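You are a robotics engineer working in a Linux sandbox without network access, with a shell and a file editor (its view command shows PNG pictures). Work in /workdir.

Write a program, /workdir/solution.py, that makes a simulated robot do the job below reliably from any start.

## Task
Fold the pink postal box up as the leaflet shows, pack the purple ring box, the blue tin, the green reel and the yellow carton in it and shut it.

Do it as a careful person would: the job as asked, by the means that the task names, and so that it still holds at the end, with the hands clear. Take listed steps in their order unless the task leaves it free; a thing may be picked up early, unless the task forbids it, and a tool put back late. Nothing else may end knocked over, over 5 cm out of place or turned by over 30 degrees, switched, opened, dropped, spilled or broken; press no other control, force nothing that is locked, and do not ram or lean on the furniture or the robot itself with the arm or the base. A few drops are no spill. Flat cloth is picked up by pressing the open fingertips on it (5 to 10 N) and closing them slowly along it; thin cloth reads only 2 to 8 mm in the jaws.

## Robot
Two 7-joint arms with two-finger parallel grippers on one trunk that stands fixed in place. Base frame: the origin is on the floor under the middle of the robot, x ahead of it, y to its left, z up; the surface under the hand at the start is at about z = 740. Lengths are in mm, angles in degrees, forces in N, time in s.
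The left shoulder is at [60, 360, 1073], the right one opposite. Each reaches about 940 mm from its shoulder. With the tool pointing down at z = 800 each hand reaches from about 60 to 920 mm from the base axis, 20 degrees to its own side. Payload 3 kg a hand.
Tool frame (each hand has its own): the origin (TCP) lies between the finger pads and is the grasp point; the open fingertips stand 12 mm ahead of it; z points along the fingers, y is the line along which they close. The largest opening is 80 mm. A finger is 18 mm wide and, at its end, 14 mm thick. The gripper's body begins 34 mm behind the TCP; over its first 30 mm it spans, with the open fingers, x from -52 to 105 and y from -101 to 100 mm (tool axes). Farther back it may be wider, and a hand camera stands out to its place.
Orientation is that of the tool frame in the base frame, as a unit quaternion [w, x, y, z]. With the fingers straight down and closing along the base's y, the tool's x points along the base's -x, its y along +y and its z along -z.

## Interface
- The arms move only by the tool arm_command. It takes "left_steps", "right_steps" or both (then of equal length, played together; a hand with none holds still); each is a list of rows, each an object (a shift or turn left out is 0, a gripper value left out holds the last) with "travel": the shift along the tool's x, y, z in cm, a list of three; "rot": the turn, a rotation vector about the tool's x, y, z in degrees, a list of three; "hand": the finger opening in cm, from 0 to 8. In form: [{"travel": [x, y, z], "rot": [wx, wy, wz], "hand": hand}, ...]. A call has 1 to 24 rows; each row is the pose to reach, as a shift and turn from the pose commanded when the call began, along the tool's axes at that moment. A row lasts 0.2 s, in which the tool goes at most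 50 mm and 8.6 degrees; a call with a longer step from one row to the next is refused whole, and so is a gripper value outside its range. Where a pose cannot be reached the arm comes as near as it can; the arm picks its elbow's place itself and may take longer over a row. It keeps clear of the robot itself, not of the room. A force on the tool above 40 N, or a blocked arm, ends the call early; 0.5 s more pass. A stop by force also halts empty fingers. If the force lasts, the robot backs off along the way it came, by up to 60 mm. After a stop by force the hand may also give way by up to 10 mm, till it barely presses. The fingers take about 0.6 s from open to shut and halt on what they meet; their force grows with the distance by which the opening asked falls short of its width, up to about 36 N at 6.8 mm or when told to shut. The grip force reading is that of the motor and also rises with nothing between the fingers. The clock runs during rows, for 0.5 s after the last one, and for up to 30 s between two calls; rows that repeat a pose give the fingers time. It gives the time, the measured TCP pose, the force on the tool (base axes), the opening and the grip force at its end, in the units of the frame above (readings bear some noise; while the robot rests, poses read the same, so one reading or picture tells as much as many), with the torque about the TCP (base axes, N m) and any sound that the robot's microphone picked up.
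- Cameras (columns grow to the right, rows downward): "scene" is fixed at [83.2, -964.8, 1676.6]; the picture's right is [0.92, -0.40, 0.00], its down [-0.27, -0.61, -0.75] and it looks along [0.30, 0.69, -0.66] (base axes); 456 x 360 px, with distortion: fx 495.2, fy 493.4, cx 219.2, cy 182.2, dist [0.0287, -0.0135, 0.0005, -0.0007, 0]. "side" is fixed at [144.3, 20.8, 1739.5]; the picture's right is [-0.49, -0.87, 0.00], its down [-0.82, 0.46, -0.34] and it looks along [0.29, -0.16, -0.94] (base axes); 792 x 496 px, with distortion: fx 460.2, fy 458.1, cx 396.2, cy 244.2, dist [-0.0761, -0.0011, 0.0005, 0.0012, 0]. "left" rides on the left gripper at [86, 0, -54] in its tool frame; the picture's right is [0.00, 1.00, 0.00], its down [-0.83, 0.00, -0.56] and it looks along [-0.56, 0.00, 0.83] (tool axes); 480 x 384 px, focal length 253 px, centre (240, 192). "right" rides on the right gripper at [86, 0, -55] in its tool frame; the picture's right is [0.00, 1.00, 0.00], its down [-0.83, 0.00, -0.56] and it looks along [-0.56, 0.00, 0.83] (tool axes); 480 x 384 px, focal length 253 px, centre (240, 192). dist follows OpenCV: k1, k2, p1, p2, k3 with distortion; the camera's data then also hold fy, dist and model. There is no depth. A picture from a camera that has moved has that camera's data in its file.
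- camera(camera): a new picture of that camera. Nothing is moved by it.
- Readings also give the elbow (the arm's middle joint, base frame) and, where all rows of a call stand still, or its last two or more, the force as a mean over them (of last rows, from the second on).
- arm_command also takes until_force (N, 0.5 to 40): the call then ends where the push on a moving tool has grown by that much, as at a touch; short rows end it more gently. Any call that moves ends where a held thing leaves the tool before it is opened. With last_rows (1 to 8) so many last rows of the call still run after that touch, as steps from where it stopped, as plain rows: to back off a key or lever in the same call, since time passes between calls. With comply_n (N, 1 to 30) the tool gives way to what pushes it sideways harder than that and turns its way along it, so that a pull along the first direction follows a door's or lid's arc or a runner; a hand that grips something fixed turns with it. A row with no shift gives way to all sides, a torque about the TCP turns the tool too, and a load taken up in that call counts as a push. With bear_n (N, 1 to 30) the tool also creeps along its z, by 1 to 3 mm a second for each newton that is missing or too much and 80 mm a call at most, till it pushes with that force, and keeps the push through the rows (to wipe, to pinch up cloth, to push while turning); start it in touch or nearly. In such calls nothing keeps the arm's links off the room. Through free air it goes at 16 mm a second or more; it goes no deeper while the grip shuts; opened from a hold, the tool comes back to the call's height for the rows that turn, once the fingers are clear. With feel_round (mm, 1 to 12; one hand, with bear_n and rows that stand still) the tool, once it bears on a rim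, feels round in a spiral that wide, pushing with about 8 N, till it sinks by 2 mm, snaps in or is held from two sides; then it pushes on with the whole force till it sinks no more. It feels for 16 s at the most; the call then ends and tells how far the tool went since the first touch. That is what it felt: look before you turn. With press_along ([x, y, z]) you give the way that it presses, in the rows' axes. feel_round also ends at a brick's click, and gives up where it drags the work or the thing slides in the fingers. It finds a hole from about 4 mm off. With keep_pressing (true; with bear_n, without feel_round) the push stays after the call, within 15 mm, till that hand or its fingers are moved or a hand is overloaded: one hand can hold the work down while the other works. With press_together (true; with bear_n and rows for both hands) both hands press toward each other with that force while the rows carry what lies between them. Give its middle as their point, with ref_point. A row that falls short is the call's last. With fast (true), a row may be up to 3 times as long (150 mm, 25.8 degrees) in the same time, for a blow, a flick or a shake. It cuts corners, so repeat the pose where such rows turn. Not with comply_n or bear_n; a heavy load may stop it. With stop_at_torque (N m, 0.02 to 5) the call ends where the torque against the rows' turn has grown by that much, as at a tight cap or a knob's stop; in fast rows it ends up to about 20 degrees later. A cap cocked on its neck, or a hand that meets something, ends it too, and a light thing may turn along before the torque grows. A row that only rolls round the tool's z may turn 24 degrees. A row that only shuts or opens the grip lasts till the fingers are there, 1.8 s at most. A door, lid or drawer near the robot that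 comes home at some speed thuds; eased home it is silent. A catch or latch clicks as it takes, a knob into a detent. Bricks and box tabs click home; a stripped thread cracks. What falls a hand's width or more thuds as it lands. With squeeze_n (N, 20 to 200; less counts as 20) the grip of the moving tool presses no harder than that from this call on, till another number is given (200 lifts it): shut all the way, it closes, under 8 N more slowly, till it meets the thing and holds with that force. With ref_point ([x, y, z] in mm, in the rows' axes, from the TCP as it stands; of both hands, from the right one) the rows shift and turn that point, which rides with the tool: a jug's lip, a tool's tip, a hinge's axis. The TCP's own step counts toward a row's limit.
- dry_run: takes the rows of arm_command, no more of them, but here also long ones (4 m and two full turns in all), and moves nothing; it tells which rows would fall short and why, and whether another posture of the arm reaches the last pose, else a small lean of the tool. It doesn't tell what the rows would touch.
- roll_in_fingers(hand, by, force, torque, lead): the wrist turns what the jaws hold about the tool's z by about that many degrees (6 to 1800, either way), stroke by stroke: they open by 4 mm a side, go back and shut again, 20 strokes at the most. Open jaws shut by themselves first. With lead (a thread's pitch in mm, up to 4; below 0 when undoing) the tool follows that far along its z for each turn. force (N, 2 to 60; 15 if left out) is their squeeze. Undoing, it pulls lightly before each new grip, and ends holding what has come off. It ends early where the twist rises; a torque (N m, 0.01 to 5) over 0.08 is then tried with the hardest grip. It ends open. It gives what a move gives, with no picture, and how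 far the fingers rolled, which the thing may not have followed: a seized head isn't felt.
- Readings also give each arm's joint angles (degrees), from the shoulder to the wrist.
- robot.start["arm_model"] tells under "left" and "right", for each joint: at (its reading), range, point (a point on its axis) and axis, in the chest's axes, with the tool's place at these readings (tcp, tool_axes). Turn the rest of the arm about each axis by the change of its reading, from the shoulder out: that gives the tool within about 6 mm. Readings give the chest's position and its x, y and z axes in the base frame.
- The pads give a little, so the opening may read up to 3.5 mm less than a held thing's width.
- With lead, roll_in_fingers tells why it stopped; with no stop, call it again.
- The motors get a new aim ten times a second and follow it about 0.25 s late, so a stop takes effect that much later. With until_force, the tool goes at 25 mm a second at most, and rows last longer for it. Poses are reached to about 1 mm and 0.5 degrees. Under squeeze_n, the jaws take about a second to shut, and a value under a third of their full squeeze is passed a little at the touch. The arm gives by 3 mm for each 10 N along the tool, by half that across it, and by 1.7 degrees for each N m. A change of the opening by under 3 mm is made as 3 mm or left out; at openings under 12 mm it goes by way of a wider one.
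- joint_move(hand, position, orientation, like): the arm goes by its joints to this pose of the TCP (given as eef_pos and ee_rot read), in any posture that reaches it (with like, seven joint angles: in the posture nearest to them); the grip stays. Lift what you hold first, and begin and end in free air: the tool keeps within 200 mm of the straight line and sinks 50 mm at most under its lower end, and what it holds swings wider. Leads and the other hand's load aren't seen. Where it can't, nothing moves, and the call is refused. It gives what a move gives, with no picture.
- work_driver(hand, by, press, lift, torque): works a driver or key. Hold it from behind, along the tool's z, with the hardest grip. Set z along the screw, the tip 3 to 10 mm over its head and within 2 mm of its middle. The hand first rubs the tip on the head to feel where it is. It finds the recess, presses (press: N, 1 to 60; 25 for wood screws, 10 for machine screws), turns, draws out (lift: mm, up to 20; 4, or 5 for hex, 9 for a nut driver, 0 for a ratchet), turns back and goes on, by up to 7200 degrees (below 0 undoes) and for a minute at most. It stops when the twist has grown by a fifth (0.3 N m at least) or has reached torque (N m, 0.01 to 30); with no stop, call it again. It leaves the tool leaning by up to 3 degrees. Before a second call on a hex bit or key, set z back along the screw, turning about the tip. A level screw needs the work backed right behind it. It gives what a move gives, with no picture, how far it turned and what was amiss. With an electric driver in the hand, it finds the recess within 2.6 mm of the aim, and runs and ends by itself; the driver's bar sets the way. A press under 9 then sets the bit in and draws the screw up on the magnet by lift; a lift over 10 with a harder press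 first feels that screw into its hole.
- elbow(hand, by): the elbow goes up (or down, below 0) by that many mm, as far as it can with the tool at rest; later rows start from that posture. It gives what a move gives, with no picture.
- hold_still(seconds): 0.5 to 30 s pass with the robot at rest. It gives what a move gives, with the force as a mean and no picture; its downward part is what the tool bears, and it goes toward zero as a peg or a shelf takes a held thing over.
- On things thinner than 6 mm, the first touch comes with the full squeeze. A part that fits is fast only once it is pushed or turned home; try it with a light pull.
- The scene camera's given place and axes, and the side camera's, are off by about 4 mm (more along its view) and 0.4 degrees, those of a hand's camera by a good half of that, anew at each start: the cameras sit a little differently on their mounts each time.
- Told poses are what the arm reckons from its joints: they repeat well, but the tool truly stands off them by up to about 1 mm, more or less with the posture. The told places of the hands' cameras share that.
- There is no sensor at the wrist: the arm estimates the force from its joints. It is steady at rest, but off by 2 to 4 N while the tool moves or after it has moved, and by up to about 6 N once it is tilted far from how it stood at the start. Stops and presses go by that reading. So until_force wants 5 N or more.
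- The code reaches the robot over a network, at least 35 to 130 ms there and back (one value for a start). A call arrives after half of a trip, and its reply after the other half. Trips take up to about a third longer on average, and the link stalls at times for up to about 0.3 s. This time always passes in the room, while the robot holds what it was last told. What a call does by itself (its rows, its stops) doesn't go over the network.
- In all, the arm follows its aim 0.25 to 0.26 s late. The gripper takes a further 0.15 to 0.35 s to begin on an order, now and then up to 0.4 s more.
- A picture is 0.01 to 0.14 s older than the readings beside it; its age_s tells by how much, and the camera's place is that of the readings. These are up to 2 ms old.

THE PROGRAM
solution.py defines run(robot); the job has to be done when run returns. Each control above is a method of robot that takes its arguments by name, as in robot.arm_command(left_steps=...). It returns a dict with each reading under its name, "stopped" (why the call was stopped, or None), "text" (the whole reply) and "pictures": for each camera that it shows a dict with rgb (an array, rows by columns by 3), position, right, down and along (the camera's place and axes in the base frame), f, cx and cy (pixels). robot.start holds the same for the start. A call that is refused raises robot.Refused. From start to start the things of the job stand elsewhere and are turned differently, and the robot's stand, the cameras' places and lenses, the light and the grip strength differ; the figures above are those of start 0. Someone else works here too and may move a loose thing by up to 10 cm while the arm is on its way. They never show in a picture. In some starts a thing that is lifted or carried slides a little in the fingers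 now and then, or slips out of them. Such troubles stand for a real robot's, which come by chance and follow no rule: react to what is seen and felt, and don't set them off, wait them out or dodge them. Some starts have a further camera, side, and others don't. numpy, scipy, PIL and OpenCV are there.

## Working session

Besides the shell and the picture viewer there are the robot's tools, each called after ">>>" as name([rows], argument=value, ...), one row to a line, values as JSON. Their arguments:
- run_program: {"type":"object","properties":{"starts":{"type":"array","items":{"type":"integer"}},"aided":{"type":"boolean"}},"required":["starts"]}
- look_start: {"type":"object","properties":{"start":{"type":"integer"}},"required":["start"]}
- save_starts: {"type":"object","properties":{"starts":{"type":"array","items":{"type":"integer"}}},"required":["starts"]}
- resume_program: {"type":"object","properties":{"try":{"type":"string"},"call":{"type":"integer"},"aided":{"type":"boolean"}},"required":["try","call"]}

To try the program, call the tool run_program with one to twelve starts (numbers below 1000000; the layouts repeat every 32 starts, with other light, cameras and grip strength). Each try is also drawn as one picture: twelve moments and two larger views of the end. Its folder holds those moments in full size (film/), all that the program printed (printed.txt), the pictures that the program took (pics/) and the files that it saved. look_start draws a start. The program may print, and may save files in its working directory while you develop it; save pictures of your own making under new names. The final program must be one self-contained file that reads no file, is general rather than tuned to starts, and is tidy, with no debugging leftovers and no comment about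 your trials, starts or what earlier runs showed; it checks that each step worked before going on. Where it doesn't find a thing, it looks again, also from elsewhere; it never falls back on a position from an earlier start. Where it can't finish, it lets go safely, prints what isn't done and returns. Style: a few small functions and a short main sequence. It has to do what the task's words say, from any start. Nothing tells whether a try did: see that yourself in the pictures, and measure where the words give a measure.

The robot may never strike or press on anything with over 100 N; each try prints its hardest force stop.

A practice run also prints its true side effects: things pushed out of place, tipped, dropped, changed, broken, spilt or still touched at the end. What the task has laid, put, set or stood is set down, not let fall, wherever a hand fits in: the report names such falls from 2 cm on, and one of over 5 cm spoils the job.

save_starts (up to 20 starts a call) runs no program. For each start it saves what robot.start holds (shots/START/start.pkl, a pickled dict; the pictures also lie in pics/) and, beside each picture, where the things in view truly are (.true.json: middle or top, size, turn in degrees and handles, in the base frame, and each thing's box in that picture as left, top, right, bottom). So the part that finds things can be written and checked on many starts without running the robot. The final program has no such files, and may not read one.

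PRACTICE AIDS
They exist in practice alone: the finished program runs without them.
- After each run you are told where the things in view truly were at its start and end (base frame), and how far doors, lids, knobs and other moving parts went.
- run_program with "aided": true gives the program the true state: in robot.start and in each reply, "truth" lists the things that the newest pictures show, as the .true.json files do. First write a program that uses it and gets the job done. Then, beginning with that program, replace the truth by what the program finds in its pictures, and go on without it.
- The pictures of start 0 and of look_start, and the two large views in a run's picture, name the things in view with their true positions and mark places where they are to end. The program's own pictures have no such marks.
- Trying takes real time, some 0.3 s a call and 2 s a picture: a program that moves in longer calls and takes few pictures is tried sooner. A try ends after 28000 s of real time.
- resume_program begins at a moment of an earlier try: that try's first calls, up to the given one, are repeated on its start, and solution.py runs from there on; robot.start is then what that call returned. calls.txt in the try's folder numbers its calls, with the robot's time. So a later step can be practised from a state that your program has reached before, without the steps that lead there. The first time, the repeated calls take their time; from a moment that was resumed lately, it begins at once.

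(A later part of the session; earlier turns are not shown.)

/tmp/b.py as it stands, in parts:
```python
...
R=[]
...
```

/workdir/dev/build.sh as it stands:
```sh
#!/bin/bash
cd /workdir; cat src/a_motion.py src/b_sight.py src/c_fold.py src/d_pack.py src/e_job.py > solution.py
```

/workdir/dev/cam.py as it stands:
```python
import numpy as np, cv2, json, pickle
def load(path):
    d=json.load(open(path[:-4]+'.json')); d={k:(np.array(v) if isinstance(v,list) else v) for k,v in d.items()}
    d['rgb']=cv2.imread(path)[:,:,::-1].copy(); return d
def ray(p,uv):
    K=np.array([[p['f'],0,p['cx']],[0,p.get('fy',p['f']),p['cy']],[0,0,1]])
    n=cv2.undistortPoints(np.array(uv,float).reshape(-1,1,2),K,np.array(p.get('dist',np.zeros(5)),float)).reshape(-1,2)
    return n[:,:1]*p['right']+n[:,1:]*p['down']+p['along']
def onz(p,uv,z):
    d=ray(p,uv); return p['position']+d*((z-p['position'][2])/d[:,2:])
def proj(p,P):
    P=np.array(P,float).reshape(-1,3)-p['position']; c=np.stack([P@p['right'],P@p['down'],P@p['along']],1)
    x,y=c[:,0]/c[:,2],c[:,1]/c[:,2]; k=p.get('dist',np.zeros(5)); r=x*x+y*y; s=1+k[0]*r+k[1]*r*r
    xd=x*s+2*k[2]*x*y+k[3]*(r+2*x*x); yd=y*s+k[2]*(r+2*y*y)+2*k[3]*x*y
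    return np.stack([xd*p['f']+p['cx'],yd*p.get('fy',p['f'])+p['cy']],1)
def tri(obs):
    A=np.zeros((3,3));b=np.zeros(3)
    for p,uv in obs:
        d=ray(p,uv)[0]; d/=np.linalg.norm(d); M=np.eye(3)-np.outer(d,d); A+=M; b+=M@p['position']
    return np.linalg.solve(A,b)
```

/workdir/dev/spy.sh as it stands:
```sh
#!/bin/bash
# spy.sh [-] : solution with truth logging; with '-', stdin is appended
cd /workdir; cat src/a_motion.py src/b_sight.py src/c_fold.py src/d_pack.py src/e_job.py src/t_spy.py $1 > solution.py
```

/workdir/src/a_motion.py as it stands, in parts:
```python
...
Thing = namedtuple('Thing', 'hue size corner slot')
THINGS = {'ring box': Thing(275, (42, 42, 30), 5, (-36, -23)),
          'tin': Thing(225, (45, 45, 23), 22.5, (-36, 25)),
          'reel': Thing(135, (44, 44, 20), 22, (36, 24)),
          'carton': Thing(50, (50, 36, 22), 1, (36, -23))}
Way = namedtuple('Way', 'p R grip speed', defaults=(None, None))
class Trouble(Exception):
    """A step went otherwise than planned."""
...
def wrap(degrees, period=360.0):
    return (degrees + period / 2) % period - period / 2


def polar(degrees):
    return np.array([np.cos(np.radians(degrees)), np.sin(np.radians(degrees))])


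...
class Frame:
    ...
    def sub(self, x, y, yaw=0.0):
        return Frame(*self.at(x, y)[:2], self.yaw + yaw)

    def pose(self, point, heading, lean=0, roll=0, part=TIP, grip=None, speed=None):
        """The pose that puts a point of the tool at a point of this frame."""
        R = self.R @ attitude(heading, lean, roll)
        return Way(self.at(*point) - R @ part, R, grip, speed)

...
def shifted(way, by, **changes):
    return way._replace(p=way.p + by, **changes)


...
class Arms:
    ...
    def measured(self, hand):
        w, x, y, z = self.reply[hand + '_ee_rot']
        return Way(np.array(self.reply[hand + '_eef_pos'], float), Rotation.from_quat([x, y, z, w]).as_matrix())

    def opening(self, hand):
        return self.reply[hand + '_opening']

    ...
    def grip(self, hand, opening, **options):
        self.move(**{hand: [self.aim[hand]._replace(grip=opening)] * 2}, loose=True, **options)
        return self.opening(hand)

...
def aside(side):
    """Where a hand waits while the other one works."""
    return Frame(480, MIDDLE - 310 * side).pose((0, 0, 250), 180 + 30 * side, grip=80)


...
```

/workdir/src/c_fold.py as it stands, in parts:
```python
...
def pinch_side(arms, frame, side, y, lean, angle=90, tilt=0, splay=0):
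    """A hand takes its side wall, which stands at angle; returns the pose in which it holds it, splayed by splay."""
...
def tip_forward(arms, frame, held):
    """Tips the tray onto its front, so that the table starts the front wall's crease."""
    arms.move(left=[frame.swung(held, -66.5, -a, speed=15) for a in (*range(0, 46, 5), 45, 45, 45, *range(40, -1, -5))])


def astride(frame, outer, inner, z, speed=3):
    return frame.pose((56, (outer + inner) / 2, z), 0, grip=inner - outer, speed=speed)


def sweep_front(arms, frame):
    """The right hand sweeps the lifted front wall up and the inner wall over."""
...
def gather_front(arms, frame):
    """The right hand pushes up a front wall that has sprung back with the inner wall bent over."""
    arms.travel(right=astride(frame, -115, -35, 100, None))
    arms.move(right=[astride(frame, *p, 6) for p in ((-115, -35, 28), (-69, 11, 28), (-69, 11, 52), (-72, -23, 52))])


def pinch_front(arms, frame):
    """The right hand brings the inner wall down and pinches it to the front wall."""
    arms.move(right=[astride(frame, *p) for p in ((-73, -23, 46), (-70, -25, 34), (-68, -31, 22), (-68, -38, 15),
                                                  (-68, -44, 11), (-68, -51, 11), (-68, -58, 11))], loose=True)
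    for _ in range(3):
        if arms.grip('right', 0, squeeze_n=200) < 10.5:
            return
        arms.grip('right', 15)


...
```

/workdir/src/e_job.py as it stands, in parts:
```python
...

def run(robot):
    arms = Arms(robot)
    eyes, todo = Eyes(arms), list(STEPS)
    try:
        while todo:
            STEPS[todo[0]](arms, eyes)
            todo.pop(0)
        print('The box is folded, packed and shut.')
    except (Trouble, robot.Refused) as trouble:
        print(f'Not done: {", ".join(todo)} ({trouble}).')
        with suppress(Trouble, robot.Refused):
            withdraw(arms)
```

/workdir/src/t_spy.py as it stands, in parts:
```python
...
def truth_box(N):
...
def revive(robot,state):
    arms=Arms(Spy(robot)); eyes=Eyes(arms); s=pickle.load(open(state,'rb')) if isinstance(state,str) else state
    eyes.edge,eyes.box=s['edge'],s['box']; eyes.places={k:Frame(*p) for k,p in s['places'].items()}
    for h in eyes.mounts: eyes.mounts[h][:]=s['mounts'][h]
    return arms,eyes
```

View /tmp/m.png

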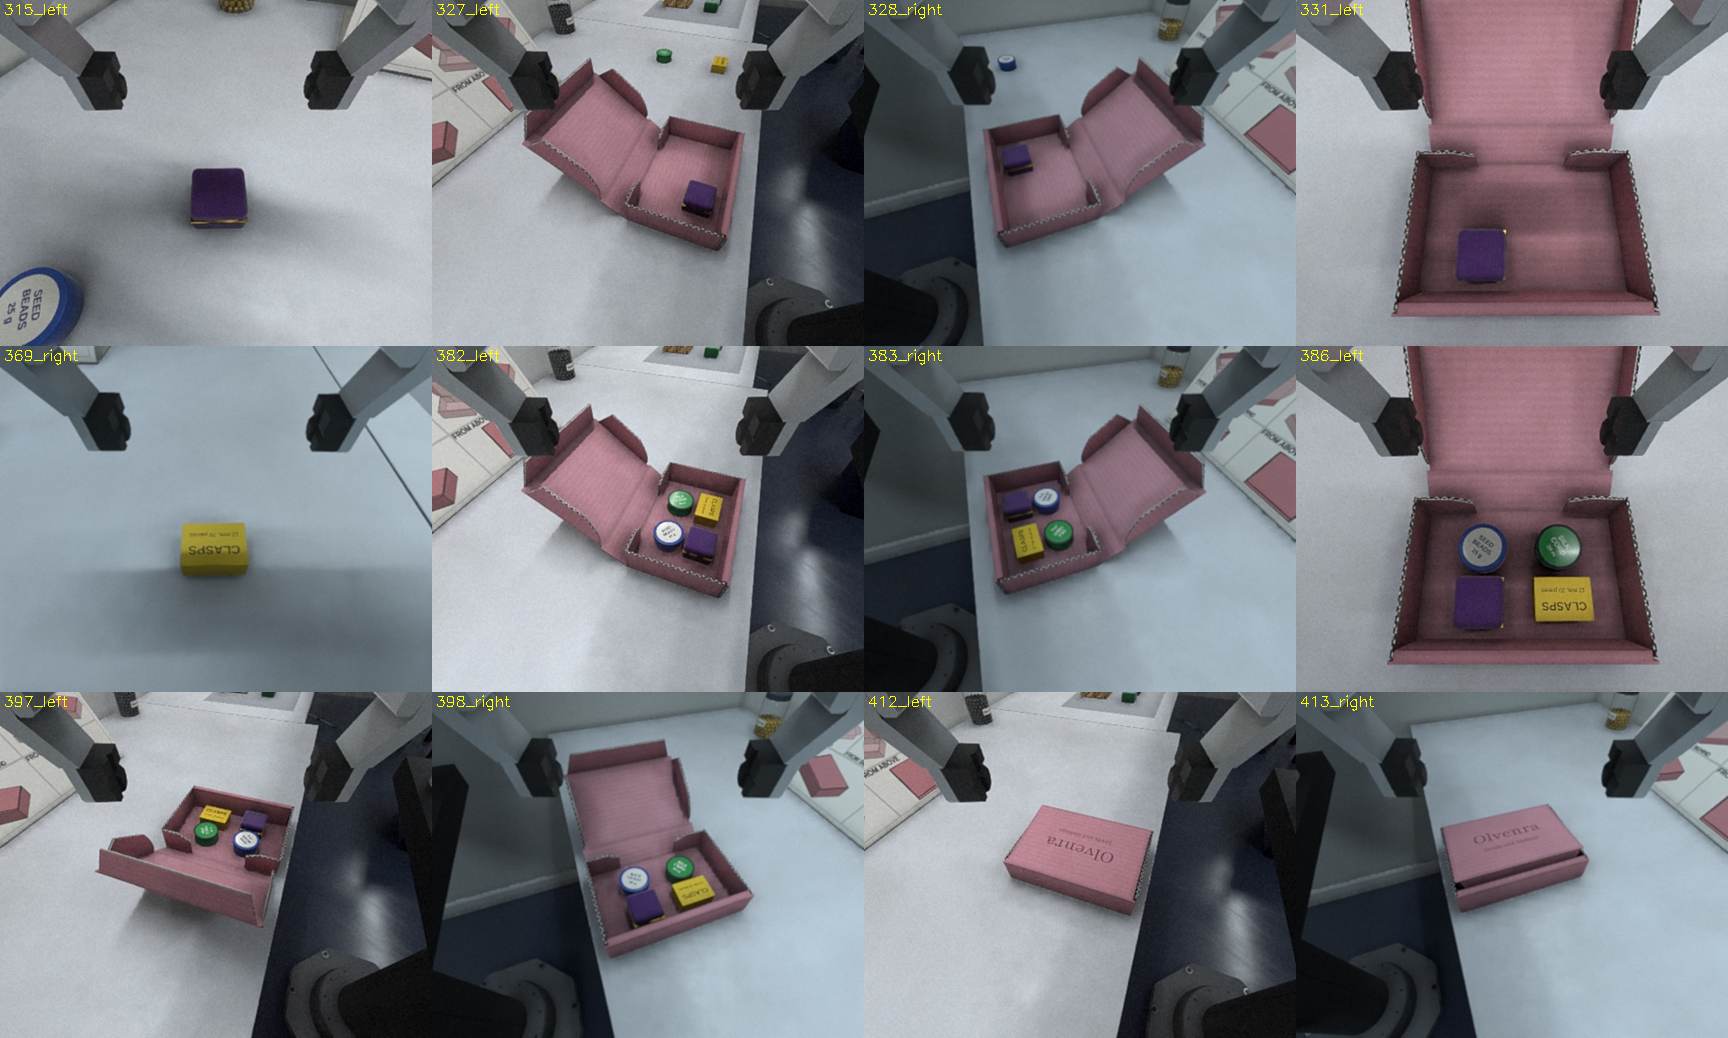

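```bash
cd /workdir; for s in 20 28; do R=runs/093_start$s; tail -8 $R/log.txt; done; sed -n '155,200p' runs/093_start20/calls.txt | cut -c1-200; sed -n '146,175p' runs/093_start28/calls.txt | cut -c1-200; cat dev/jl.py; cat dev/wall.py | head -40
```

```text
#107 572 -39 -90 ls79 fold_sides
#117 573 -39 -90 rs77 fold_sides
#135 572 -39 -89 ls74 lfe89 lbe88 tuck_ears
#153 573 -40 -88 ls77 rs72 rfe88 rbe89 tuck_ears
#158 572 -39 -88 rs77 tuck_ears
#187 574 -73 -86 front50 top55 inner56 fold_front
#202 576 -74 -85 front45 top50 inner62 fold_front
#217 579 -75 -83 front51 inner55 fold_front
#94 534 -41 -90 ls76 fold_sides
#104 535 -41 -90 rs79 fold_sides
#122 534 -40 -89 ls72 lfe89 lbe87 tuck_ears
#142 534 -41 -89 ls75 rs72 rfe87 rbe89 tuck_ears
#147 535 -40 -89 rs75 tuck_ears
#163 553 -40 -85 q0.83 front55/51 top90/50 inner101/1 rs79 fold_front
#178 559 -41 -83 q0.81 front42/51 top82/54 inner92/2 fold_front
#193 563 -41 -81 q0.84 front54 top92/56 inner98/2 fold_front
155 398.5 s arm_command
156 401.5 s arm_command
157 401.6 s camera
158 401.7 s camera
159 405.9 s arm_command
160 411.3 s arm_command
161 413.1 s arm_command
162 414.5 s arm_command
163 419.5 s arm_command
164 425.4 s arm_command
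165 430.9 s arm_command
166 434.3 s arm_command
167 438.8 s arm_command
168 440.8 s arm_command
169 441.8 s arm_command
170 445.0 s arm_command
171 446.0 s arm_command
172 447.0 s arm_command
173 448.2 s arm_command
174 449.2 s arm_command
175 450.4 s arm_command
176 451.8 s arm_command
177 456.3 s arm_command
178 459.5 s arm_command
179 461.4 s arm_command
180 463.4 s arm_command
181 464.4 s arm_command
182 466.3 s arm_command
183 467.7 s arm_command
184 469.1 s arm_command
185 472.3 s arm_command
186 472.4 s camera
187 472.5 s camera
188 476.8 s arm_command
189 482.4 s arm_command
190 484.2 s arm_command
191 485.6 s arm_command
192 490.4 s arm_command
193 495.7 s arm_command
194 497.1 s arm_command
195 500.1 s arm_command
196 501.4 s arm_command
197 502.9 s arm_command
198 504.5 s arm_command
199 505.9 s arm_command
200 510.9 s arm_command
146 389.8 s camera
147 390.0 s camera
148 394.0 s arm_command
149 399.6 s arm_command
150 401.4 s arm_command
151 402.9 s arm_command
152 407.9 s arm_command
153 413.3 s arm_command
154 418.7 s arm_command
155 422.1 s arm_command
156 425.8 s arm_command
157 427.2 s arm_command
158 428.6 s arm_command
159 430.3 s arm_command
160 431.7 s arm_command
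161 436.9 s arm_command
162 437.0 s camera
163 437.2 s camera
164 441.7 s arm_command
165 447.1 s arm_command
166 449.0 s arm_command
167 450.4 s arm_command
168 455.0 s arm_command
169 460.4 s arm_command
170 461.9 s arm_command
171 464.8 s arm_command
172 466.2 s arm_command
173 467.6 s arm_command
174 469.9 s arm_command
175 471.3 s arm_command
import pickle,numpy as np,sys
J=pickle.load(open(sys.argv[1]+'/joints.pkl','rb')); a,b=int(sys.argv[2]),int(sys.argv[3])
f=lambda v:' '.join('%4d'%round(x) for x in v)
for j in J:
    if a<=j[0]<=b: print('%3d'%j[0],j[1][:3],f(j[2]),':',f(j[3]),':',f(j[4][1:2]),'|',f(j[5]),':',f(j[6]),':',f(j[7][1:2]))
import sys; sys.path.insert(0,'dev')
from cam import *
print(open('dev/cam.py').read())
```

```bash
cd /workdir; cat > dev/slow.txt <<'E'
def slow(arms,frame,chunk=4):
    mv=arms.move
    def show(tag):
        r=arms.reply; arms.robot.camera(camera='right'); arms.robot.camera(camera='left'); t=truth_box(T)
        loc=lambda h:' '.join('%d'%round(v) for v in (np.array(r[h+'_eef_pos'])-frame.origin)@frame.R)
        F=lambda h:' '.join('%d'%round(v) for v in np.array(r[h+'_force'])@frame.R)
        d=(np.array([t['x'],t['y'],740])-frame.origin)@frame.R
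        print('%s R %s o%.0f F %s | f%d t%d i%d ear %d %d d %.0f %.0f %.0f'%(tag,loc('right'),r['right_opening'],F('right'),t['front'],t['top'],t['inner'],t['left front ear'],t['right front ear'],d[0],d[1],wrap(t['yaw']-frame.yaw)), 'L '+loc('left')+' F '+F('left') if slow.left else '','CLICK'*('click' in r['text']))
    def move(left=(),right=(),**o):
        lists = {h: w for h, w in (('left', left), ('right', right)) if len(w)}
        rows=arms.rows([{h: w[min(i, len(w) - 1)] for h, w in lists.items()} for i in range(max(len(left), len(right)))])
        for i in range(0,len(rows),chunk):
            try: mv(**{h:[r[h] for r in rows[i:i+chunk]] for h in lists},**o)
            finally: show('%d/%d'%(min(i+chunk,len(rows)),len(rows)))
    slow.left=False
    arms.move=move; return mv
E
cat > dev/rs.sh <<'E'
#!/bin/bash
# rs.sh run call : spy build whose run() has arms, eyes revived from that state; body from stdin
cd /workdir; S=$(python -c "
import pickle,sys,numpy as np
s=pickle.load(open('runs/$1/state$2.pkl','rb'))
f=lambda v: {k:f(x) for k,x in v.items()} if isinstance(v,dict) else [f(x) for x in v] if isinstance(v,(tuple,list,np.ndarray)) else float(v)
print(repr(f(s)))")
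( cat dev/slow.txt; echo "def run(robot):"; echo "    arms,eyes=revive(robot,$S)"; sed 's/^/    /' ) | bash dev/spy.sh -
E
bash dev/rs.sh 093_start28 147 <<'E'
frame=eyes.frame
arms.travel(right=aside(1))
held = pinch_side(arms, frame, -1, 25, 15, eyes.box['left side'])
tip_forward(arms, frame, held)
tr=arms.travel
def travel(**k): tr(**k); slow(arms,frame,4)
arms.travel=travel
try:
    sweep_front(arms, frame)
    pinch_front(arms, frame)
except Trouble as t: print(t)
E
```

```text
(no output)
```

>>> resume_program(try="093_start28", call=147, aided=true)

```text
start 28: the program ran to its end; ended at 442 s after 58 calls; force stops 0; side effects: postal front is still touched; postal inner is still touched; postal left side is still touched; picture: runs/094_start28/film.png
truly, at the start (base frame, mm): pink postal box middle [513.0, 78.0, 741.0], turned -89.0 degrees; purple ring box middle [757.0, 338.0, 755.0], turned -99.0 degrees; pink postal box inside top [514.0, 78.0, 743.0], turned -89.0 degrees; blue tin middle [436.0, 341.0, 751.0], turned -50.0 degrees; green reel middle [679.0, -207.0, 750.0], turned -158.0 degrees; yellow carton middle [491.0, -124.0, 751.0], turned -118.0 degrees; pink postal box left side middle [512.0, 196.0, 741.0], turned to 0.0 degrees (shut 90.0, open 0.0); pink postal box left back ear middle [599.0, 197.0, 741.0], turned to 0.0 degrees (shut 90.0, open 0.0); pink postal box left front ear middle [421.0, 195.0, 741.0], turned to -0.0 degrees (shut 90.0, open 0.0); pink postal box left lid wing middle [686.0, 188.0, 741.0], turned to 0.0 degrees (shut 90.0, open 0.0); pink postal box back wall middle [601.0, 79.0, 741.0], turned to -0.0 degrees (shut 90.0, open 0.0); pink postal box front wall middle [424.0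, 77.0, 741.0], turned to -0.0 degrees (shut 90.0, open 0.0); pink postal box right back ear middle [601.0, -39.0, 741.0], turned to 0.0 degrees (shut 90.0, open 0.0); pink postal box wall top middle [400.0, 77.0, 741.0], turned to -0.0 degrees (shut 90.0, open 0.0); pink postal box right side middle [514.0, -40.0, 741.0], turned to 0.0 degrees (shut 90.0, open 0.0); pink postal box lid middle [684.0, 80.0, 741.0], turned to -0.0 degrees (shut 90.0, open 0.0)
truly, at the end (base frame, mm): pink postal box middle [536.0, -40.0, 742.0], turned -89.0 degrees; purple ring box middle [757.0, 338.0, 755.0], turned -99.0 degrees; pink postal box inside top [537.0, -40.0, 743.0], turned -89.0 degrees; blue tin middle [436.0, 341.0, 751.0], turned -50.0 degrees; green reel middle [648.0, -424.0, 750.0], turned -171.0 degrees; yellow carton middle [499.0, -424.0, 751.0], turned -90.0 degrees; pink postal box right front ear middle [474.0, -111.0, 764.0], turned to 89.6 degrees (shut 90.0, open 0.0); pink postal box left side middle [534.0, 57.0, 763.0], turned to 89.6 degrees (shut 90.0, open 0.0); pink postal box left back ear middle [599.0, 34.0, 763.0], turned to 86.5 degrees (shut 90.0, open 0.0); pink postal box inner wall middle [475.0, -41.0, 766.0], turned to 109.4 degrees (shut 90.0, open 0.0); pink postal box front wall middle [469.0, -41.0, 763.0], turned to 89.9 degrees (shut 90.0, open 0.0); pink postal box wall top middle [472.0, -41.0, 786.0], turned to 70.7 degrees (shut 90.0, open 0.0); pink postal box right side middle [537.0, -137.0, 763.0], turned to 88.2 degrees (shut 90.0, open 0.0); pink postal box left front ear middle [471.0, 29.0, 763.0], turned to 89.6 degrees (shut 90.0, open 0.0); pink postal box back wall middle [624.0, -38.0, 742.0], turned to -0.0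 degrees (shut 90.0, open 0.0); pink postal box right back ear middle [601.0, -111.0, 764.0], turned to 87.1 degrees (shut 90.0, open 0.0)
truly, parts that move: pink postal box left side turns from 90 (shut) to 0 (open) degrees: 0 at the start, 0 to 131.1 on the way, 89.6 at the end; pink postal box left back ear turns from 90 (shut) to 0 (open) degrees: 0 at the start, 0 to 149.7 on the way, 86.5 at the end; pink postal box left front ear turns from 90 (shut) to 0 (open) degrees: -0 at the start, -0 to 151.6 on the way, 89.6 at the end; pink postal box left lid wing turns from 90 (shut) to 0 (open) degrees: 0 at the start, 0 to 0.2 on the way, 0.2 at the end; pink postal box back wall turns from 90 (shut) to 0 (open) degrees: -0 at the start, -0.1 to 0.4 on the way, -0 at the end; pink postal box front wall turns from 90 (shut) to 0 (open) degrees: -0 at the start, -0 to 91.6 on the way, 89.9 at the end; pink postal box right back ear turns from 90 (shut) to 0 (open) degrees: 0 at the start, 0 to 151 on the way, 87.1 at the end; pink postal box wall top turns from 90 (shut) to 0 (open) degrees: -0 at the start, -0 to 97.3 on the way, 70.7 at the end
4/38 R 55 -203 22 o44 F -1 1 0 | f16 t1 i1 ear 86 85 d -0 0 0  
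8/38 R 55 -192 38 o44 F 0 1 -1 | f16 t1 i1 ear 86 85 d -0 0 0  
12/38 R 55 -182 56 o43 F 2 -2 0 | f26 t3 i2 ear 86 85 d -0 2 0  
16/38 R 56 -165 73 o43 F 2 -5 2 | f35 t8 i7 ear 86 85 d -1 3 -0  
20/38 R 55 -145 83 o43 F 1 -4 4 | f40 t19 i13 ear 86 85 d -1 5 1  
24/38 R 55 -125 88 o43 F 0 -2 0 | f60 t16 i9 ear 87 85 d 0 3 2  
28/38 R 55 -103 89 o43 F 0 -2 1 | f79 t13 i6 ear 88 86 d 1 3 1  
32/38 R 55 -82 84 o43 F 1 -2 3 | f90 t20 i10 ear 96 94 d 1 4 2  
36/38 R 55 -65 72 o43 F 1 -4 2 | f91 t51 i12 ear 111 103 d 1 6 2  
38/38 R 55 -59 64 o43 F 1 -4 4 | f91 t67 i11 ear 112 106 d 1 7 3  
4/23 R 55 -48 60 o49 F -1 -4 5 | f91 t74 i13 ear 107 108 d 1 7 3  
8/23 R 55 -47 53 o44 F -2 -4 10 | f91 t85 i13 ear 101 106 d 1 5 2  
12/23 R 54 -46 46 o37 F 2 -2 17 | f91 t80 i32 ear 99 103 d 1 3 2  
16/23 R 55 -50 32 o30 F 0 -1 6 | f90 t96 i41 ear 91 91 d 0 2 1  
 #49 stopped in row 3 (right hand): the held thing left the tool
20/23 R 55 -56 26 o21 F -1 1 6 | f89 t93 i65 ear 89 89 d -0 1 0  
23/23 R 55 -60 27 o18 F -1 5 6 | f89 t83 i80 ear 89 89 d 0 -0 -0  
2/2 R 55 -62 27 o9 F -1 2 8 | f89 t70 i109 ear 89 89 d -0 1 0
```

```bash
cd /workdir; python dev/jl.py runs/093_start20 164 186 | cut -c1-22,66-85; bash dev/rs.sh 093_start20 158 <<'E'
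frame=eyes.frame
slow(arms,frame,4); slow.left=True
arms.move(right=[arms.aim['right']])
arms.robot.camera(camera='scene'); print(truth_box(T))
E
```

```text
164 arm  599   57  7746 |  365 -100  774 :
165 arm  598   59  7726 |  451  -99  829 :
166 arm  598   59  7726 |  516  -97  806 :
167 arm  598   59  7726 |  522  -96  770 :
168 arm  597   58  7726 |  516  -96  770 :
169 arm  597   58  7726 |  516  -96  770 :
170 arm  598   59  7726 |  516  -95  771 :
171 arm  598   59  7726 |  516  -95  771 :
172 arm  598   59  7726 |  516  -95  771 :
173 arm  598   59  7726 |  516  -95  771 :
174 arm  598   59  7726 |  516  -95  771 :
175 arm  598   59  7726 |  516  -95  771 :
176 arm  614   60  8304 |  516  -95  771 :
177 arm  509   34  8078 |  516  -95  771 :
178 arm  509   34  8005 |  514  -95  770 :
179 arm  510   33  8005 |  515  -95  770 :
180 arm  509   34  8078 |  513  -96  770 :
181 arm  509   34  8078 |  512  -96  770 :
182 arm  509   47  8660 |  513  -96  769 :
183 arm  509   46  8660 |  513  -96  770 :
184 arm  509   46  8650 |  511  -96  830 :
185 arm  622  111  9922 |  624 -180  991 :
```

>>> resume_program(try="093_start20", call=169, aided=true)

```text
start 20: the program ran to its end; ended at 443 s after 4 calls; force stops 0; side effects: postal front is still touched; postal inner is still touched; postal left side is still touched; picture: runs/095_start20/film.png
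truly, at the start (base frame, mm): pink postal box middle [607.0, -99.0, 741.0], turned -95.0 degrees; purple ring box middle [691.0, 208.0, 755.0], turned 66.0 degrees; pink postal box inside top [608.0, -100.0, 743.0], turned -95.0 degrees; blue tin middle [736.0, 125.0, 751.0], turned -72.0 degrees; green reel middle [616.0, -460.0, 750.0], turned 57.0 degrees; yellow carton middle [706.0, -287.0, 751.0], turned -171.0 degrees; pink postal box right front ear middle [506.0, -209.0, 741.0], turned to -0.0 degrees (shut 90.0, open 0.0); pink postal box right side middle [596.0, -217.0, 741.0], turned to 0.0 degrees (shut 90.0, open 0.0); pink postal box front wall middle [519.0, -92.0, 741.0], turned to -0.0 degrees (shut 90.0, open 0.0); pink postal box right back ear middle [684.0, -224.0, 741.0], turned to 0.0 degrees (shut 90.0, open 0.0); pink postal box wall top middle [494.0, -90.0, 741.0], turned to -0.0 degrees (shut 90.0, open 0.0); pink postal box inner wall middle [469.0, -88.0, 741.0], turned to 0.0 degrees (shut 90.0, open 0.0); pink postal box left side middle [617.0, 18.0, 741.0], turned to 0.0 degrees (shut 90.0, open 0.0); pink postal box left back ear middle [704.0, 11.0, 741.0], turned to 0.0 degrees (shut 90.0, open 0.0); pink postal box left front ear middle [527.0, 26.0, 741.0], turned to -0.0 degrees (shut 90.0, open 0.0); pink postal box back wall middle [694.0, -107.0, 741.0], turned to -0.0 degrees (shut 90.0, open 0.0)
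truly, at the end (base frame, mm): pink postal box middle [574.0, -39.0, 741.0], turned -88.0 degrees; purple ring box middle [665.0, 345.0, 755.0], turned 90.0 degrees; pink postal box inside top [575.0, -39.0, 743.0], turned -88.0 degrees; blue tin middle [513.0, 344.0, 751.0], turned -58.0 degrees; green reel middle [616.0, -460.0, 750.0], turned 57.0 degrees; yellow carton middle [468.0, -423.0, 751.0], turned -90.0 degrees; pink postal box right front ear middle [512.0, -111.0, 763.0], turned to 89.5 degrees (shut 90.0, open 0.0); pink postal box left side middle [571.0, 57.0, 763.0], turned to 89.8 degrees (shut 90.0, open 0.0); pink postal box left back ear middle [635.0, 35.0, 763.0], turned to 87.7 degrees (shut 90.0, open 0.0); pink postal box inner wall middle [521.0, -41.0, 765.0], turned to 63.0 degrees (shut 90.0, open 0.0); pink postal box front wall middle [507.0, -42.0, 763.0], turned to 88.5 degrees (shut 90.0, open 0.0); pink postal box wall top middle [510.0, -42.0, 784.0], turned to 95.4 degrees (shut 90.0, open 0.0); pink postal box right side middle [577.0, -136.0, 763.0], turned to 89.9 degrees (shut 90.0, open 0.0); pink postal box left front ear middle [508.0, 28.0, 763.0], turned to 89.5 degrees (shut 90.0, open 0.0); pink postal box back wall middle [662.0, -37.0, 741.0], turned to 0.0 degrees (shut 90.0, open 0.0); pink postal box right back ear middle [640.0, -110.0, 763.0], turned to 88.0 degrees (shut 90.0, open 0.0)
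truly, parts that move: pink postal box right front ear turns from 90 (shut) to 0 (open) degrees: -0 at the start, -0 to 151.3 on the way, 89.5 at the end; pink postal box right side turns from 90 (shut) to 0 (open) degrees: 0 at the start, 0 to 131.3 on the way, 89.9 at the end; pink postal box front wall turns from 90 (shut) to 0 (open) degrees: -0 at the start, -0 to 91.7 on the way, 88.5 at the end; pink postal box right back ear turns from 90 (shut) to 0 (open) degrees: 0 at the start, 0 to 152.7 on the way, 88 at the end; pink postal box wall top turns from 90 (shut) to 0 (open) degrees: -0 at the start, -0 to 96.2 on the way, 95.4 at the end; pink postal box inner wall turns from 90 (shut) to 0 (open) degrees: 0 at the start, 0 to 63 on the way, 63 at the end; pink postal box left side turns from 90 (shut) to 0 (open) degrees: 0 at the start, 0 to 133.4 on the way, 89.8 at the end; pink postal box left back ear turns from 90 (shut) to 0 (open) degrees: 0 at the start, 0 to 151.7 on the way, 87.7 at the end
1/1 R 55 -57 30 o20 F -1 7 16 | f88 t95 i63 ear 89 89 d 0 1 0 L -97 27 32 F 2 -2 0 
{'back': 0.0, 'front': 88.5, 'top': 95.4, 'inner': 63.0, 'left side': 89.8, 'left front ear': 89.5, 'left back ear': 87.7, 'right side': 89.9, 'right front ear': 89.5, 'right back ear': 88.0, 'base': 0, 'yaw': np.float64(-88.099459489339), 'x': np.float64(573.8), 'y': np.float64(-39.4)}
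```

```bash
cd /workdir; bash dev/rs.sh 093_start20 187 <<'E'
frame=eyes.frame
arms.travel(right=aside(1))
held = pinch_side(arms, frame, -1, 25, 15, eyes.box['left side'])
tr=arms.travel
def travel(**k): tr(**k); slow(arms,frame,3)
arms.travel=travel
try:
    gather_front(arms, frame)
    pinch_front(arms, frame)
except Trouble as t: print(t)
E
```

```text
(no output)
```

>>> resume_program(try="093_start20", call=187, aided=true)

```text
start 20: the program ran to its end; ended at 510 s after 47 calls; force stops 1, the hardest at 47 N; side effects: postal inner is still touched; postal left side is still touched; picture: runs/096_start20/film.png
truly, at the start (base frame, mm): pink postal box middle [607.0, -99.0, 741.0], turned -95.0 degrees; purple ring box middle [691.0, 208.0, 755.0], turned 66.0 degrees; pink postal box inside top [608.0, -100.0, 743.0], turned -95.0 degrees; blue tin middle [736.0, 125.0, 751.0], turned -72.0 degrees; green reel middle [616.0, -460.0, 750.0], turned 57.0 degrees; yellow carton middle [706.0, -287.0, 751.0], turned -171.0 degrees; pink postal box right front ear middle [506.0, -209.0, 741.0], turned to -0.0 degrees (shut 90.0, open 0.0); pink postal box right side middle [596.0, -217.0, 741.0], turned to 0.0 degrees (shut 90.0, open 0.0); pink postal box front wall middle [519.0, -92.0, 741.0], turned to -0.0 degrees (shut 90.0, open 0.0); pink postal box right back ear middle [684.0, -224.0, 741.0], turned to 0.0 degrees (shut 90.0, open 0.0); pink postal box wall top middle [494.0, -90.0, 741.0], turned to -0.0 degrees (shut 90.0, open 0.0); pink postal box inner wall middle [469.0, -88.0, 741.0], turned to 0.0 degrees (shut 90.0, open 0.0); pink postal box left side middle [617.0, 18.0, 741.0], turned to 0.0 degrees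 (shut 90.0, open 0.0); pink postal box left back ear middle [704.0, 11.0, 741.0], turned to 0.0 degrees (shut 90.0, open 0.0); pink postal box left front ear middle [527.0, 26.0, 741.0], turned to -0.0 degrees (shut 90.0, open 0.0); pink postal box back wall middle [694.0, -107.0, 741.0], turned to -0.0 degrees (shut 90.0, open 0.0)
truly, at the end (base frame, mm): pink postal box middle [576.0, -73.0, 742.0], turned -85.0 degrees; purple ring box middle [665.0, 345.0, 755.0], turned 90.0 degrees; pink postal box inside top [578.0, -73.0, 743.0], turned -85.0 degrees; green reel middle [616.0, -460.0, 750.0], turned 57.0 degrees; yellow carton middle [468.0, -423.0, 751.0], turned -90.0 degrees; pink postal box left side middle [567.0, 23.0, 763.0], turned to 90.0 degrees (shut 90.0, open 0.0); pink postal box right front ear middle [522.0, -148.0, 763.0], turned to 94.5 degrees (shut 90.0, open 0.0); pink postal box left back ear middle [634.0, 5.0, 763.0], turned to 87.5 degrees (shut 90.0, open 0.0); pink postal box inner wall middle [506.0, -79.0, 783.0], turned to 60.1 degrees (shut 90.0, open 0.0); pink postal box right side middle [585.0, -169.0, 763.0], turned to 89.1 degrees (shut 90.0, open 0.0); pink postal box wall top middle [484.0, -81.0, 778.0], turned to 62.7 degrees (shut 90.0, open 0.0); pink postal box front wall middle [496.0, -80.0, 758.0], turned to 49.8 degrees (shut 90.0, open 0.0); pink postal box left front ear middle [506.0, -9.0, 763.0], turned to 88.7 degrees (shut 90.0, open 0.0); pink postal box back wall middle [664.0, -65.0, 742.0], turned to -0.0 degrees (shut 90.0, open 0.0); pink postal box right back ear middle [647.0, -139.0, 763.0], turned to 87.8 degrees (shut 90.0, open 0.0); pink postal box left lid wing middle [739.0, 51.0,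 742.0], turned to 0.7 degrees (shut 90.0, open 0.0)
truly, parts that move: pink postal box right front ear turns from 90 (shut) to 0 (open) degrees: -0 at the start, -0 to 106.2 on the way, 94.5 at the end; pink postal box right side turns from 90 (shut) to 0 (open) degrees: 0 at the start, 0 to 90.1 on the way, 89.1 at the end; pink postal box front wall turns from 90 (shut) to 0 (open) degrees: -0 at the start, -0 to 90.3 on the way, 49.8 at the end; pink postal box right back ear turns from 90 (shut) to 0 (open) degrees: 0 at the start, 0 to 88 on the way, 87.8 at the end; pink postal box wall top turns from 90 (shut) to 0 (open) degrees: -0 at the start, -0 to 95.8 on the way, 62.7 at the end; pink postal box inner wall turns from 90 (shut) to 0 (open) degrees: 0 at the start, 0 to 103.8 on the way, 60.1 at the end; pink postal box left side turns from 90 (shut) to 0 (open) degrees: 0 at the start, 0 to 91.3 on the way, 90 at the end; pink postal box left back ear turns from 90 (shut) to 0 (open) degrees: 0 at the start, 0 to 87.7 on the way, 87.5 at the end
3/28 R 56 -75 94 o80 F -1 0 0 | f51 t52 i58 ear 88 86 d 0 1 0  
6/28 R 56 -74 76 o80 F -1 1 1 | f51 t52 i58 ear 88 86 d 0 1 0  
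9/28 R 56 -75 57 o80 F -2 1 0 | f51 t52 i58 ear 88 86 d 0 1 0  
12/28 R 56 -75 40 o80 F -1 1 0 | f51 t52 i58 ear 88 86 d 0 1 0  
15/28 R 56 -57 40 o80 F -2 1 0 | f51 t52 i58 ear 88 86 d 0 1 0  
18/28 R 57 -40 40 o80 F -2 -1 0 | f67 t49 i55 ear 88 94 d 1 3 1  
21/28 R 56 -28 45 o80 F -1 -3 -2 | f81 t45 i52 ear 89 106 d 1 4 2  
24/28 R 57 -28 64 o80 F -1 -1 -1 | f61 t48 i53 ear 88 88 d 1 1 1  
27/28 R 56 -43 64 o49 F -1 0 1 | f55 t51 i55 ear 88 82 d 1 2 1  
28/28 R 56 -47 64 o49 F -1 0 0 | f51 t51 i55 ear 88 82 d 1 1 0  
3/22 R 56 -47 63 o49 F 1 -2 10 | f50 t52 i55 ear 88 81 d 0 1 0  
6/22 R 56 -47 56 o46 F 2 -3 15 | f49 t61 i62 ear 88 89 d 0 1 0  
9/22 R 56 -48 56 o40 F 2 -9 31 | f49 t64 i59 ear 92 92 d -0 2 1  
 #45 stopped in row 3 (right hand): the force on the tool passed its limit at 47 N 
12/22 R 56 -47 57 o38 F -2 -2 5 | f49 t62 i60 ear 88 94 d -0 2 1  
stopped in row 3 (right hand): the force on the tool passed its limit at 47 N (the readings are from after the stop); the commanded pose is now the measured one
```

```bash
cd /workdir; bash dev/rs.sh 093_start20 158 <<'E'
frame=eyes.frame
slow(arms,frame,4)
p=arms.measured('right')
arms.move(right=[p._replace(grip=0)]*3,loose=True,squeeze_n=200)
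arms.move(right=[shifted(p,2*Z,grip=0)]*3,loose=True,squeeze_n=200)
arms.move(right=[shifted(p,4*Z,grip=0)]*3,loose=True,squeeze_n=200)
for r in (5,10,0):
    arms.move(right=[frame.pose((56,-60,19),0,0,r,grip=0)]*3,loose=True,squeeze_n=200); print(r,(arms.aim['right'].R[:,2]@frame.R).round(2))
E
```

```text
(no output)
```

>>> resume_program(try="093_start20", call=169, aided=true)

```text
start 20: the program ran to its end; ended at 450 s after 18 calls; force stops 0; side effects: postal front is still touched; postal inner is still touched; postal left side is still touched; picture: runs/097_start20/film.png
truly, at the start (base frame, mm): pink postal box middle [607.0, -99.0, 741.0], turned -95.0 degrees; purple ring box middle [691.0, 208.0, 755.0], turned 66.0 degrees; pink postal box inside top [608.0, -100.0, 743.0], turned -95.0 degrees; blue tin middle [736.0, 125.0, 751.0], turned -72.0 degrees; green reel middle [616.0, -460.0, 750.0], turned 57.0 degrees; yellow carton middle [706.0, -287.0, 751.0], turned -171.0 degrees; pink postal box right front ear middle [506.0, -209.0, 741.0], turned to -0.0 degrees (shut 90.0, open 0.0); pink postal box right side middle [596.0, -217.0, 741.0], turned to 0.0 degrees (shut 90.0, open 0.0); pink postal box front wall middle [519.0, -92.0, 741.0], turned to -0.0 degrees (shut 90.0, open 0.0); pink postal box right back ear middle [684.0, -224.0, 741.0], turned to 0.0 degrees (shut 90.0, open 0.0); pink postal box wall top middle [494.0, -90.0, 741.0], turned to -0.0 degrees (shut 90.0, open 0.0); pink postal box inner wall middle [469.0, -88.0, 741.0], turned to 0.0 degrees (shut 90.0, open 0.0); pink postal box left side middle [617.0, 18.0, 741.0], turned to 0.0 degrees (shut 90.0, open 0.0); pink postal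 box left back ear middle [704.0, 11.0, 741.0], turned to 0.0 degrees (shut 90.0, open 0.0); pink postal box left front ear middle [527.0, 26.0, 741.0], turned to -0.0 degrees (shut 90.0, open 0.0); pink postal box back wall middle [694.0, -107.0, 741.0], turned to -0.0 degrees (shut 90.0, open 0.0)
truly, at the end (base frame, mm): pink postal box middle [570.0, -41.0, 741.0], turned -89.0 degrees; purple ring box middle [665.0, 345.0, 755.0], turned 90.0 degrees; pink postal box inside top [572.0, -41.0, 743.0], turned -89.0 degrees; blue tin middle [513.0, 344.0, 751.0], turned -58.0 degrees; green reel middle [616.0, -460.0, 750.0], turned 57.0 degrees; yellow carton middle [468.0, -423.0, 751.0], turned -90.0 degrees; pink postal box right front ear middle [508.0, -111.0, 763.0], turned to 89.5 degrees (shut 90.0, open 0.0); pink postal box left side middle [569.0, 56.0, 763.0], turned to 89.2 degrees (shut 90.0, open 0.0); pink postal box left back ear middle [634.0, 32.0, 763.0], turned to 87.7 degrees (shut 90.0, open 0.0); pink postal box inner wall middle [517.0, -41.0, 765.0], turned to 69.6 degrees (shut 90.0, open 0.0); pink postal box front wall middle [503.0, -41.0, 763.0], turned to 88.5 degrees (shut 90.0, open 0.0); pink postal box wall top middle [506.0, -41.0, 785.0], turned to 90.9 degrees (shut 90.0, open 0.0); pink postal box right side middle [571.0, -137.0, 763.0], turned to 89.1 degrees (shut 90.0, open 0.0); pink postal box left front ear middle [506.0, 28.0, 763.0], turned to 89.5 degrees (shut 90.0, open 0.0); pink postal box back wall middle [659.0, -40.0, 741.0], turned to 0.0 degrees (shut 90.0, open 0.0); pink postal box right back ear middle [635.0, -112.0, 763.0], turned to 88.0 degrees (shut 90.0, open 0.0)
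truly, parts that move: pink postal box right front ear turns from 90 (shut) to 0 (open) degrees: -0 at the start, -0 to 89.5 on the way, 89.5 at the end; pink postal box right side turns from 90 (shut) to 0 (open) degrees: 0 at the start, 0 to 89.9 on the way, 89.1 at the end; pink postal box front wall turns from 90 (shut) to 0 (open) degrees: -0 at the start, -0 to 88.5 on the way, 88.5 at the end; pink postal box right back ear turns from 90 (shut) to 0 (open) degrees: 0 at the start, 0 to 88 on the way, 88 at the end; pink postal box wall top turns from 90 (shut) to 0 (open) degrees: -0 at the start, -0 to 95.8 on the way, 90.9 at the end; pink postal box inner wall turns from 90 (shut) to 0 (open) degrees: 0 at the start, 0 to 69.6 on the way, 69.6 at the end; pink postal box left side turns from 90 (shut) to 0 (open) degrees: 0 at the start, 0 to 89.9 on the way, 89.2 at the end; pink postal box left back ear turns from 90 (shut) to 0 (open) degrees: 0 at the start, 0 to 87.7 on the way, 87.7 at the end
3/3 R 55 -57 30 o20 F -1 7 16 | f88 t95 i63 ear 89 89 d 0 1 0  
3/3 R 55 -59 30 o20 F -1 6 11 | f88 t94 i63 ear 89 89 d 1 0 -0  
3/3 R 55 -59 30 o20 F -3 6 6 | f88 t94 i64 ear 89 89 d 1 0 -0  
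3/3 R 55 -62 29 o19 F -2 8 12 | f88 t92 i67 ear 89 89 d 1 -2 -1  
5 [-0.   0.1 -1. ]
3/3 R 55 -64 29 o18 F -5 6 9 | f88 t91 i68 ear 89 89 d 2 -2 -1  
10 [-0.   0.2 -1. ]
4/4 R 55 -62 30 o19 F -4 4 10 | f88 t90 i69 ear 89 89 d 2 -2 -1  
0 [ 0.  0. -1.]
```

```bash
cd /workdir; bash dev/rs.sh 093_start20 158 <<'E'
frame=eyes.frame
slow(arms,frame,4)
arms.aim['right']=Way(*astride(frame,-68,-58,11)[:2])
for z in (16,19,22,25):
    arms.move(right=[frame.pose((56,-63,z),0,0,0,grip=0)]*3,loose=True,squeeze_n=200)
for r in (5,10,0):
    arms.move(right=[frame.pose((56,-63,21),0,0,r,grip=0)]*3,loose=True,squeeze_n=200)
E
```

```text
(no output)
```

>>> resume_program(try="093_start20", call=169, aided=true)

```text
start 20: the program ran to its end; ended at 453 s after 21 calls; force stops 0; side effects: postal front is still touched; postal inner is still touched; postal left side is still touched; picture: runs/098_start20/film.png
truly, at the start (base frame, mm): pink postal box middle [607.0, -99.0, 741.0], turned -95.0 degrees; purple ring box middle [691.0, 208.0, 755.0], turned 66.0 degrees; pink postal box inside top [608.0, -100.0, 743.0], turned -95.0 degrees; blue tin middle [736.0, 125.0, 751.0], turned -72.0 degrees; green reel middle [616.0, -460.0, 750.0], turned 57.0 degrees; yellow carton middle [706.0, -287.0, 751.0], turned -171.0 degrees; pink postal box right front ear middle [506.0, -209.0, 741.0], turned to -0.0 degrees (shut 90.0, open 0.0); pink postal box right side middle [596.0, -217.0, 741.0], turned to 0.0 degrees (shut 90.0, open 0.0); pink postal box front wall middle [519.0, -92.0, 741.0], turned to -0.0 degrees (shut 90.0, open 0.0); pink postal box right back ear middle [684.0, -224.0, 741.0], turned to 0.0 degrees (shut 90.0,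 open 0.0); pink postal box wall top middle [494.0, -90.0, 741.0], turned to -0.0 degrees (shut 90.0, open 0.0); pink postal box inner wall middle [469.0, -88.0, 741.0], turned to 0.0 degrees (shut 90.0, open 0.0); pink postal box left side middle [617.0, 18.0, 741.0], turned to 0.0 degrees (shut 90.0, open 0.0); pink postal box left back ear middle [704.0, 11.0, 741.0], turned to 0.0 degrees (shut 90.0, open 0.0); pink postal box left front ear middle [527.0, 26.0, 741.0], turned to -0.0 degrees (shut 90.0, open 0.0); pink postal box back wall middle [694.0, -107.0, 741.0], turned to -0.0 degrees (shut 90.0, open 0.0)
truly, at the end (base frame, mm): pink postal box middle [572.0, -40.0, 742.0], turned -89.0 degrees; purple ring box middle [665.0, 345.0, 755.0], turned 90.0 degrees; pink postal box inside top [574.0, -40.0, 744.0], turned -89.0 degrees; blue tin middle [513.0, 344.0, 751.0], turned -58.0 degrees; green reel middle [616.0, -460.0, 750.0], turned 57.0 degrees; yellow carton middle [468.0, -423.0, 751.0], turned -90.0 degrees; pink postal box right front ear middle [511.0, -112.0, 766.0], turned to 90.0 degrees (shut 90.0, open 0.0); pink postal box left side middle [570.0, 57.0, 764.0], turned to 89.3 degrees (shut 90.0, open 0.0); pink postal box left back ear middle [635.0, 34.0, 763.0], turned to 87.7 degrees (shut 90.0, open 0.0); pink postal box inner wall middle [515.0, -41.0, 767.0], turned to 100.4 degrees (shut 90.0, open 0.0); pink postal box front wall middle [506.0, -42.0, 765.0], turned to 89.4 degrees (shut 90.0, open 0.0); pink postal box wall top middle [509.0, -41.0, 787.0], turned to 71.7 degrees (shut 90.0, open 0.0); pink postal box right side middle [575.0, -137.0, 764.0], turned to 87.9 degrees (shut 90.0, open 0.0); pink postal box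 left front ear middle [508.0, 28.0, 765.0], turned to 89.5 degrees (shut 90.0, open 0.0); pink postal box back wall middle [661.0, -38.0, 741.0], turned to 0.7 degrees (shut 90.0, open 0.0); pink postal box right back ear middle [638.0, -111.0, 764.0], turned to 88.0 degrees (shut 90.0, open 0.0)
truly, parts that move: pink postal box right front ear turns from 90 (shut) to 0 (open) degrees: -0 at the start, -0 to 90 on the way, 90 at the end; pink postal box right side turns from 90 (shut) to 0 (open) degrees: 0 at the start, 0 to 89.9 on the way, 87.9 at the end; pink postal box front wall turns from 90 (shut) to 0 (open) degrees: -0 at the start, -0 to 89.4 on the way, 89.4 at the end; pink postal box right back ear turns from 90 (shut) to 0 (open) degrees: 0 at the start, 0 to 88 on the way, 88 at the end; pink postal box wall top turns from 90 (shut) to 0 (open) degrees: -0 at the start, -0 to 95.8 on the way, 71.7 at the end; pink postal box inner wall turns from 90 (shut) to 0 (open) degrees: 0 at the start, 0 to 100.4 on the way, 100.4 at the end; pink postal box left side turns from 90 (shut) to 0 (open) degrees: 0 at the start, 0 to 89.9 on the way, 89.3 at the end; pink postal box left back ear turns from 90 (shut) to 0 (open) degrees: 0 at the start, 0 to 87.7 on the way, 87.7 at the end
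3/3 R 55 -61 30 o20 F -3 6 4 | f88 t95 i63 ear 89 89 d 1 -1 -1  
3/3 R 55 -61 31 o19 F -4 5 0 | f88 t93 i66 ear 89 89 d 1 -1 -0  
3/3 R 56 -62 34 o18 F -4 4 -3 | f88 t89 i71 ear 89 89 d 2 -2 -1  
3/3 R 56 -62 36 o18 F -3 4 -3 | f88 t87 i74 ear 89 89 d 2 -2 -1  
3/3 R 55 -63 33 o16 F -3 3 0 | f88 t84 i79 ear 89 89 d 1 -1 -1  
3/3 R 56 -64 32 o13 F -5 4 0 | f88 t75 i94 ear 89 89 d 2 -1 -1  
4/4 R 55 -62 34 o12 F -3 3 1 | f89 t71 i100 ear 89 90 d 1 -0 -0
```

```bash
cd /workdir; python - <<'E'
import sys; sys.path.insert(0,'dev'); from ed import sub
sub('c_fold.py','''def astride(frame, outer, inner, z, speed=3):
    return frame.pose((56, (outer + inner) / 2, z), 0, grip=inner - outer, speed=speed)
''','''def astride(frame, outer, inner, z, roll, speed=3):
    """The fingertips at y = outer and inner: the inner one at height z, the outer one lower as the hand rolls."""
    (c, s), half = polar(roll), (inner - outer) / 2
    return frame.pose((56, inner - half, z - half * s / c), 0, 0, roll, grip=2 * half / c, speed=speed)
''','''    arms.move(right=[astride(frame, *p) for p in ((-73, -23, 46), (-70, -25, 34), (-68, -31, 22), (-68, -38, 15),
                                                  (-68, -44, 11), (-68, -51, 11), (-68, -58, 11))], loose=True)
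    for _ in range(3):
        if arms.grip('right', 0, squeeze_n=200) < 10.5:
            return
        arms.grip('right', 15)
''','''    down = ((-78, -23, 52, 12), (-74, -29, 50, 14), (-72, -30, 35, 7), (-70, -36, 22, 0), (-69, -34, 14, 0))
    shut = ((-69, -41, 10, 0), (-69, -47, 9, 2), (-68, -53, 11, 7), (-68, -58, 13, 10))
    arms.move(right=[astride(frame, *p) for p in down], loose=True)
    for _ in range(3):
        arms.move(right=[astride(frame, *p) for p in shut], loose=True)
        arms.move(right=[astride(frame, -63, -63, 13, roll) for roll in (10, 10, 10, 5, 0, 0)], loose=True, squeeze_n=200)
        if arms.opening('right') < 10.5:
            return
    raise Trouble('the inner wall does not go down')
''')
sub('a_motion.py',"5, (-36, -23))","5, (-36, 33))","22.5, (-36, 25))","22.5, (36, 31))","22, (36, 24))","22, (-36, -15))","1, (36, -23))","1, (36, -15))")
sub('e_job.py',"> 174)","> 177)")
E
bash dev/rs.sh 093_start20 158 <<'E'
frame=eyes.frame
arms.travel(right=aside(1))
held = pinch_side(arms, frame, -1, 25, 15, eyes.box['left side'])
tip_forward(arms, frame, held)
try:
    sweep_front(arms, frame)
    slow(arms,frame,3)
    pinch_front(arms, frame)
except Trouble as t: print(t)
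E
```

```text
(no output)
```

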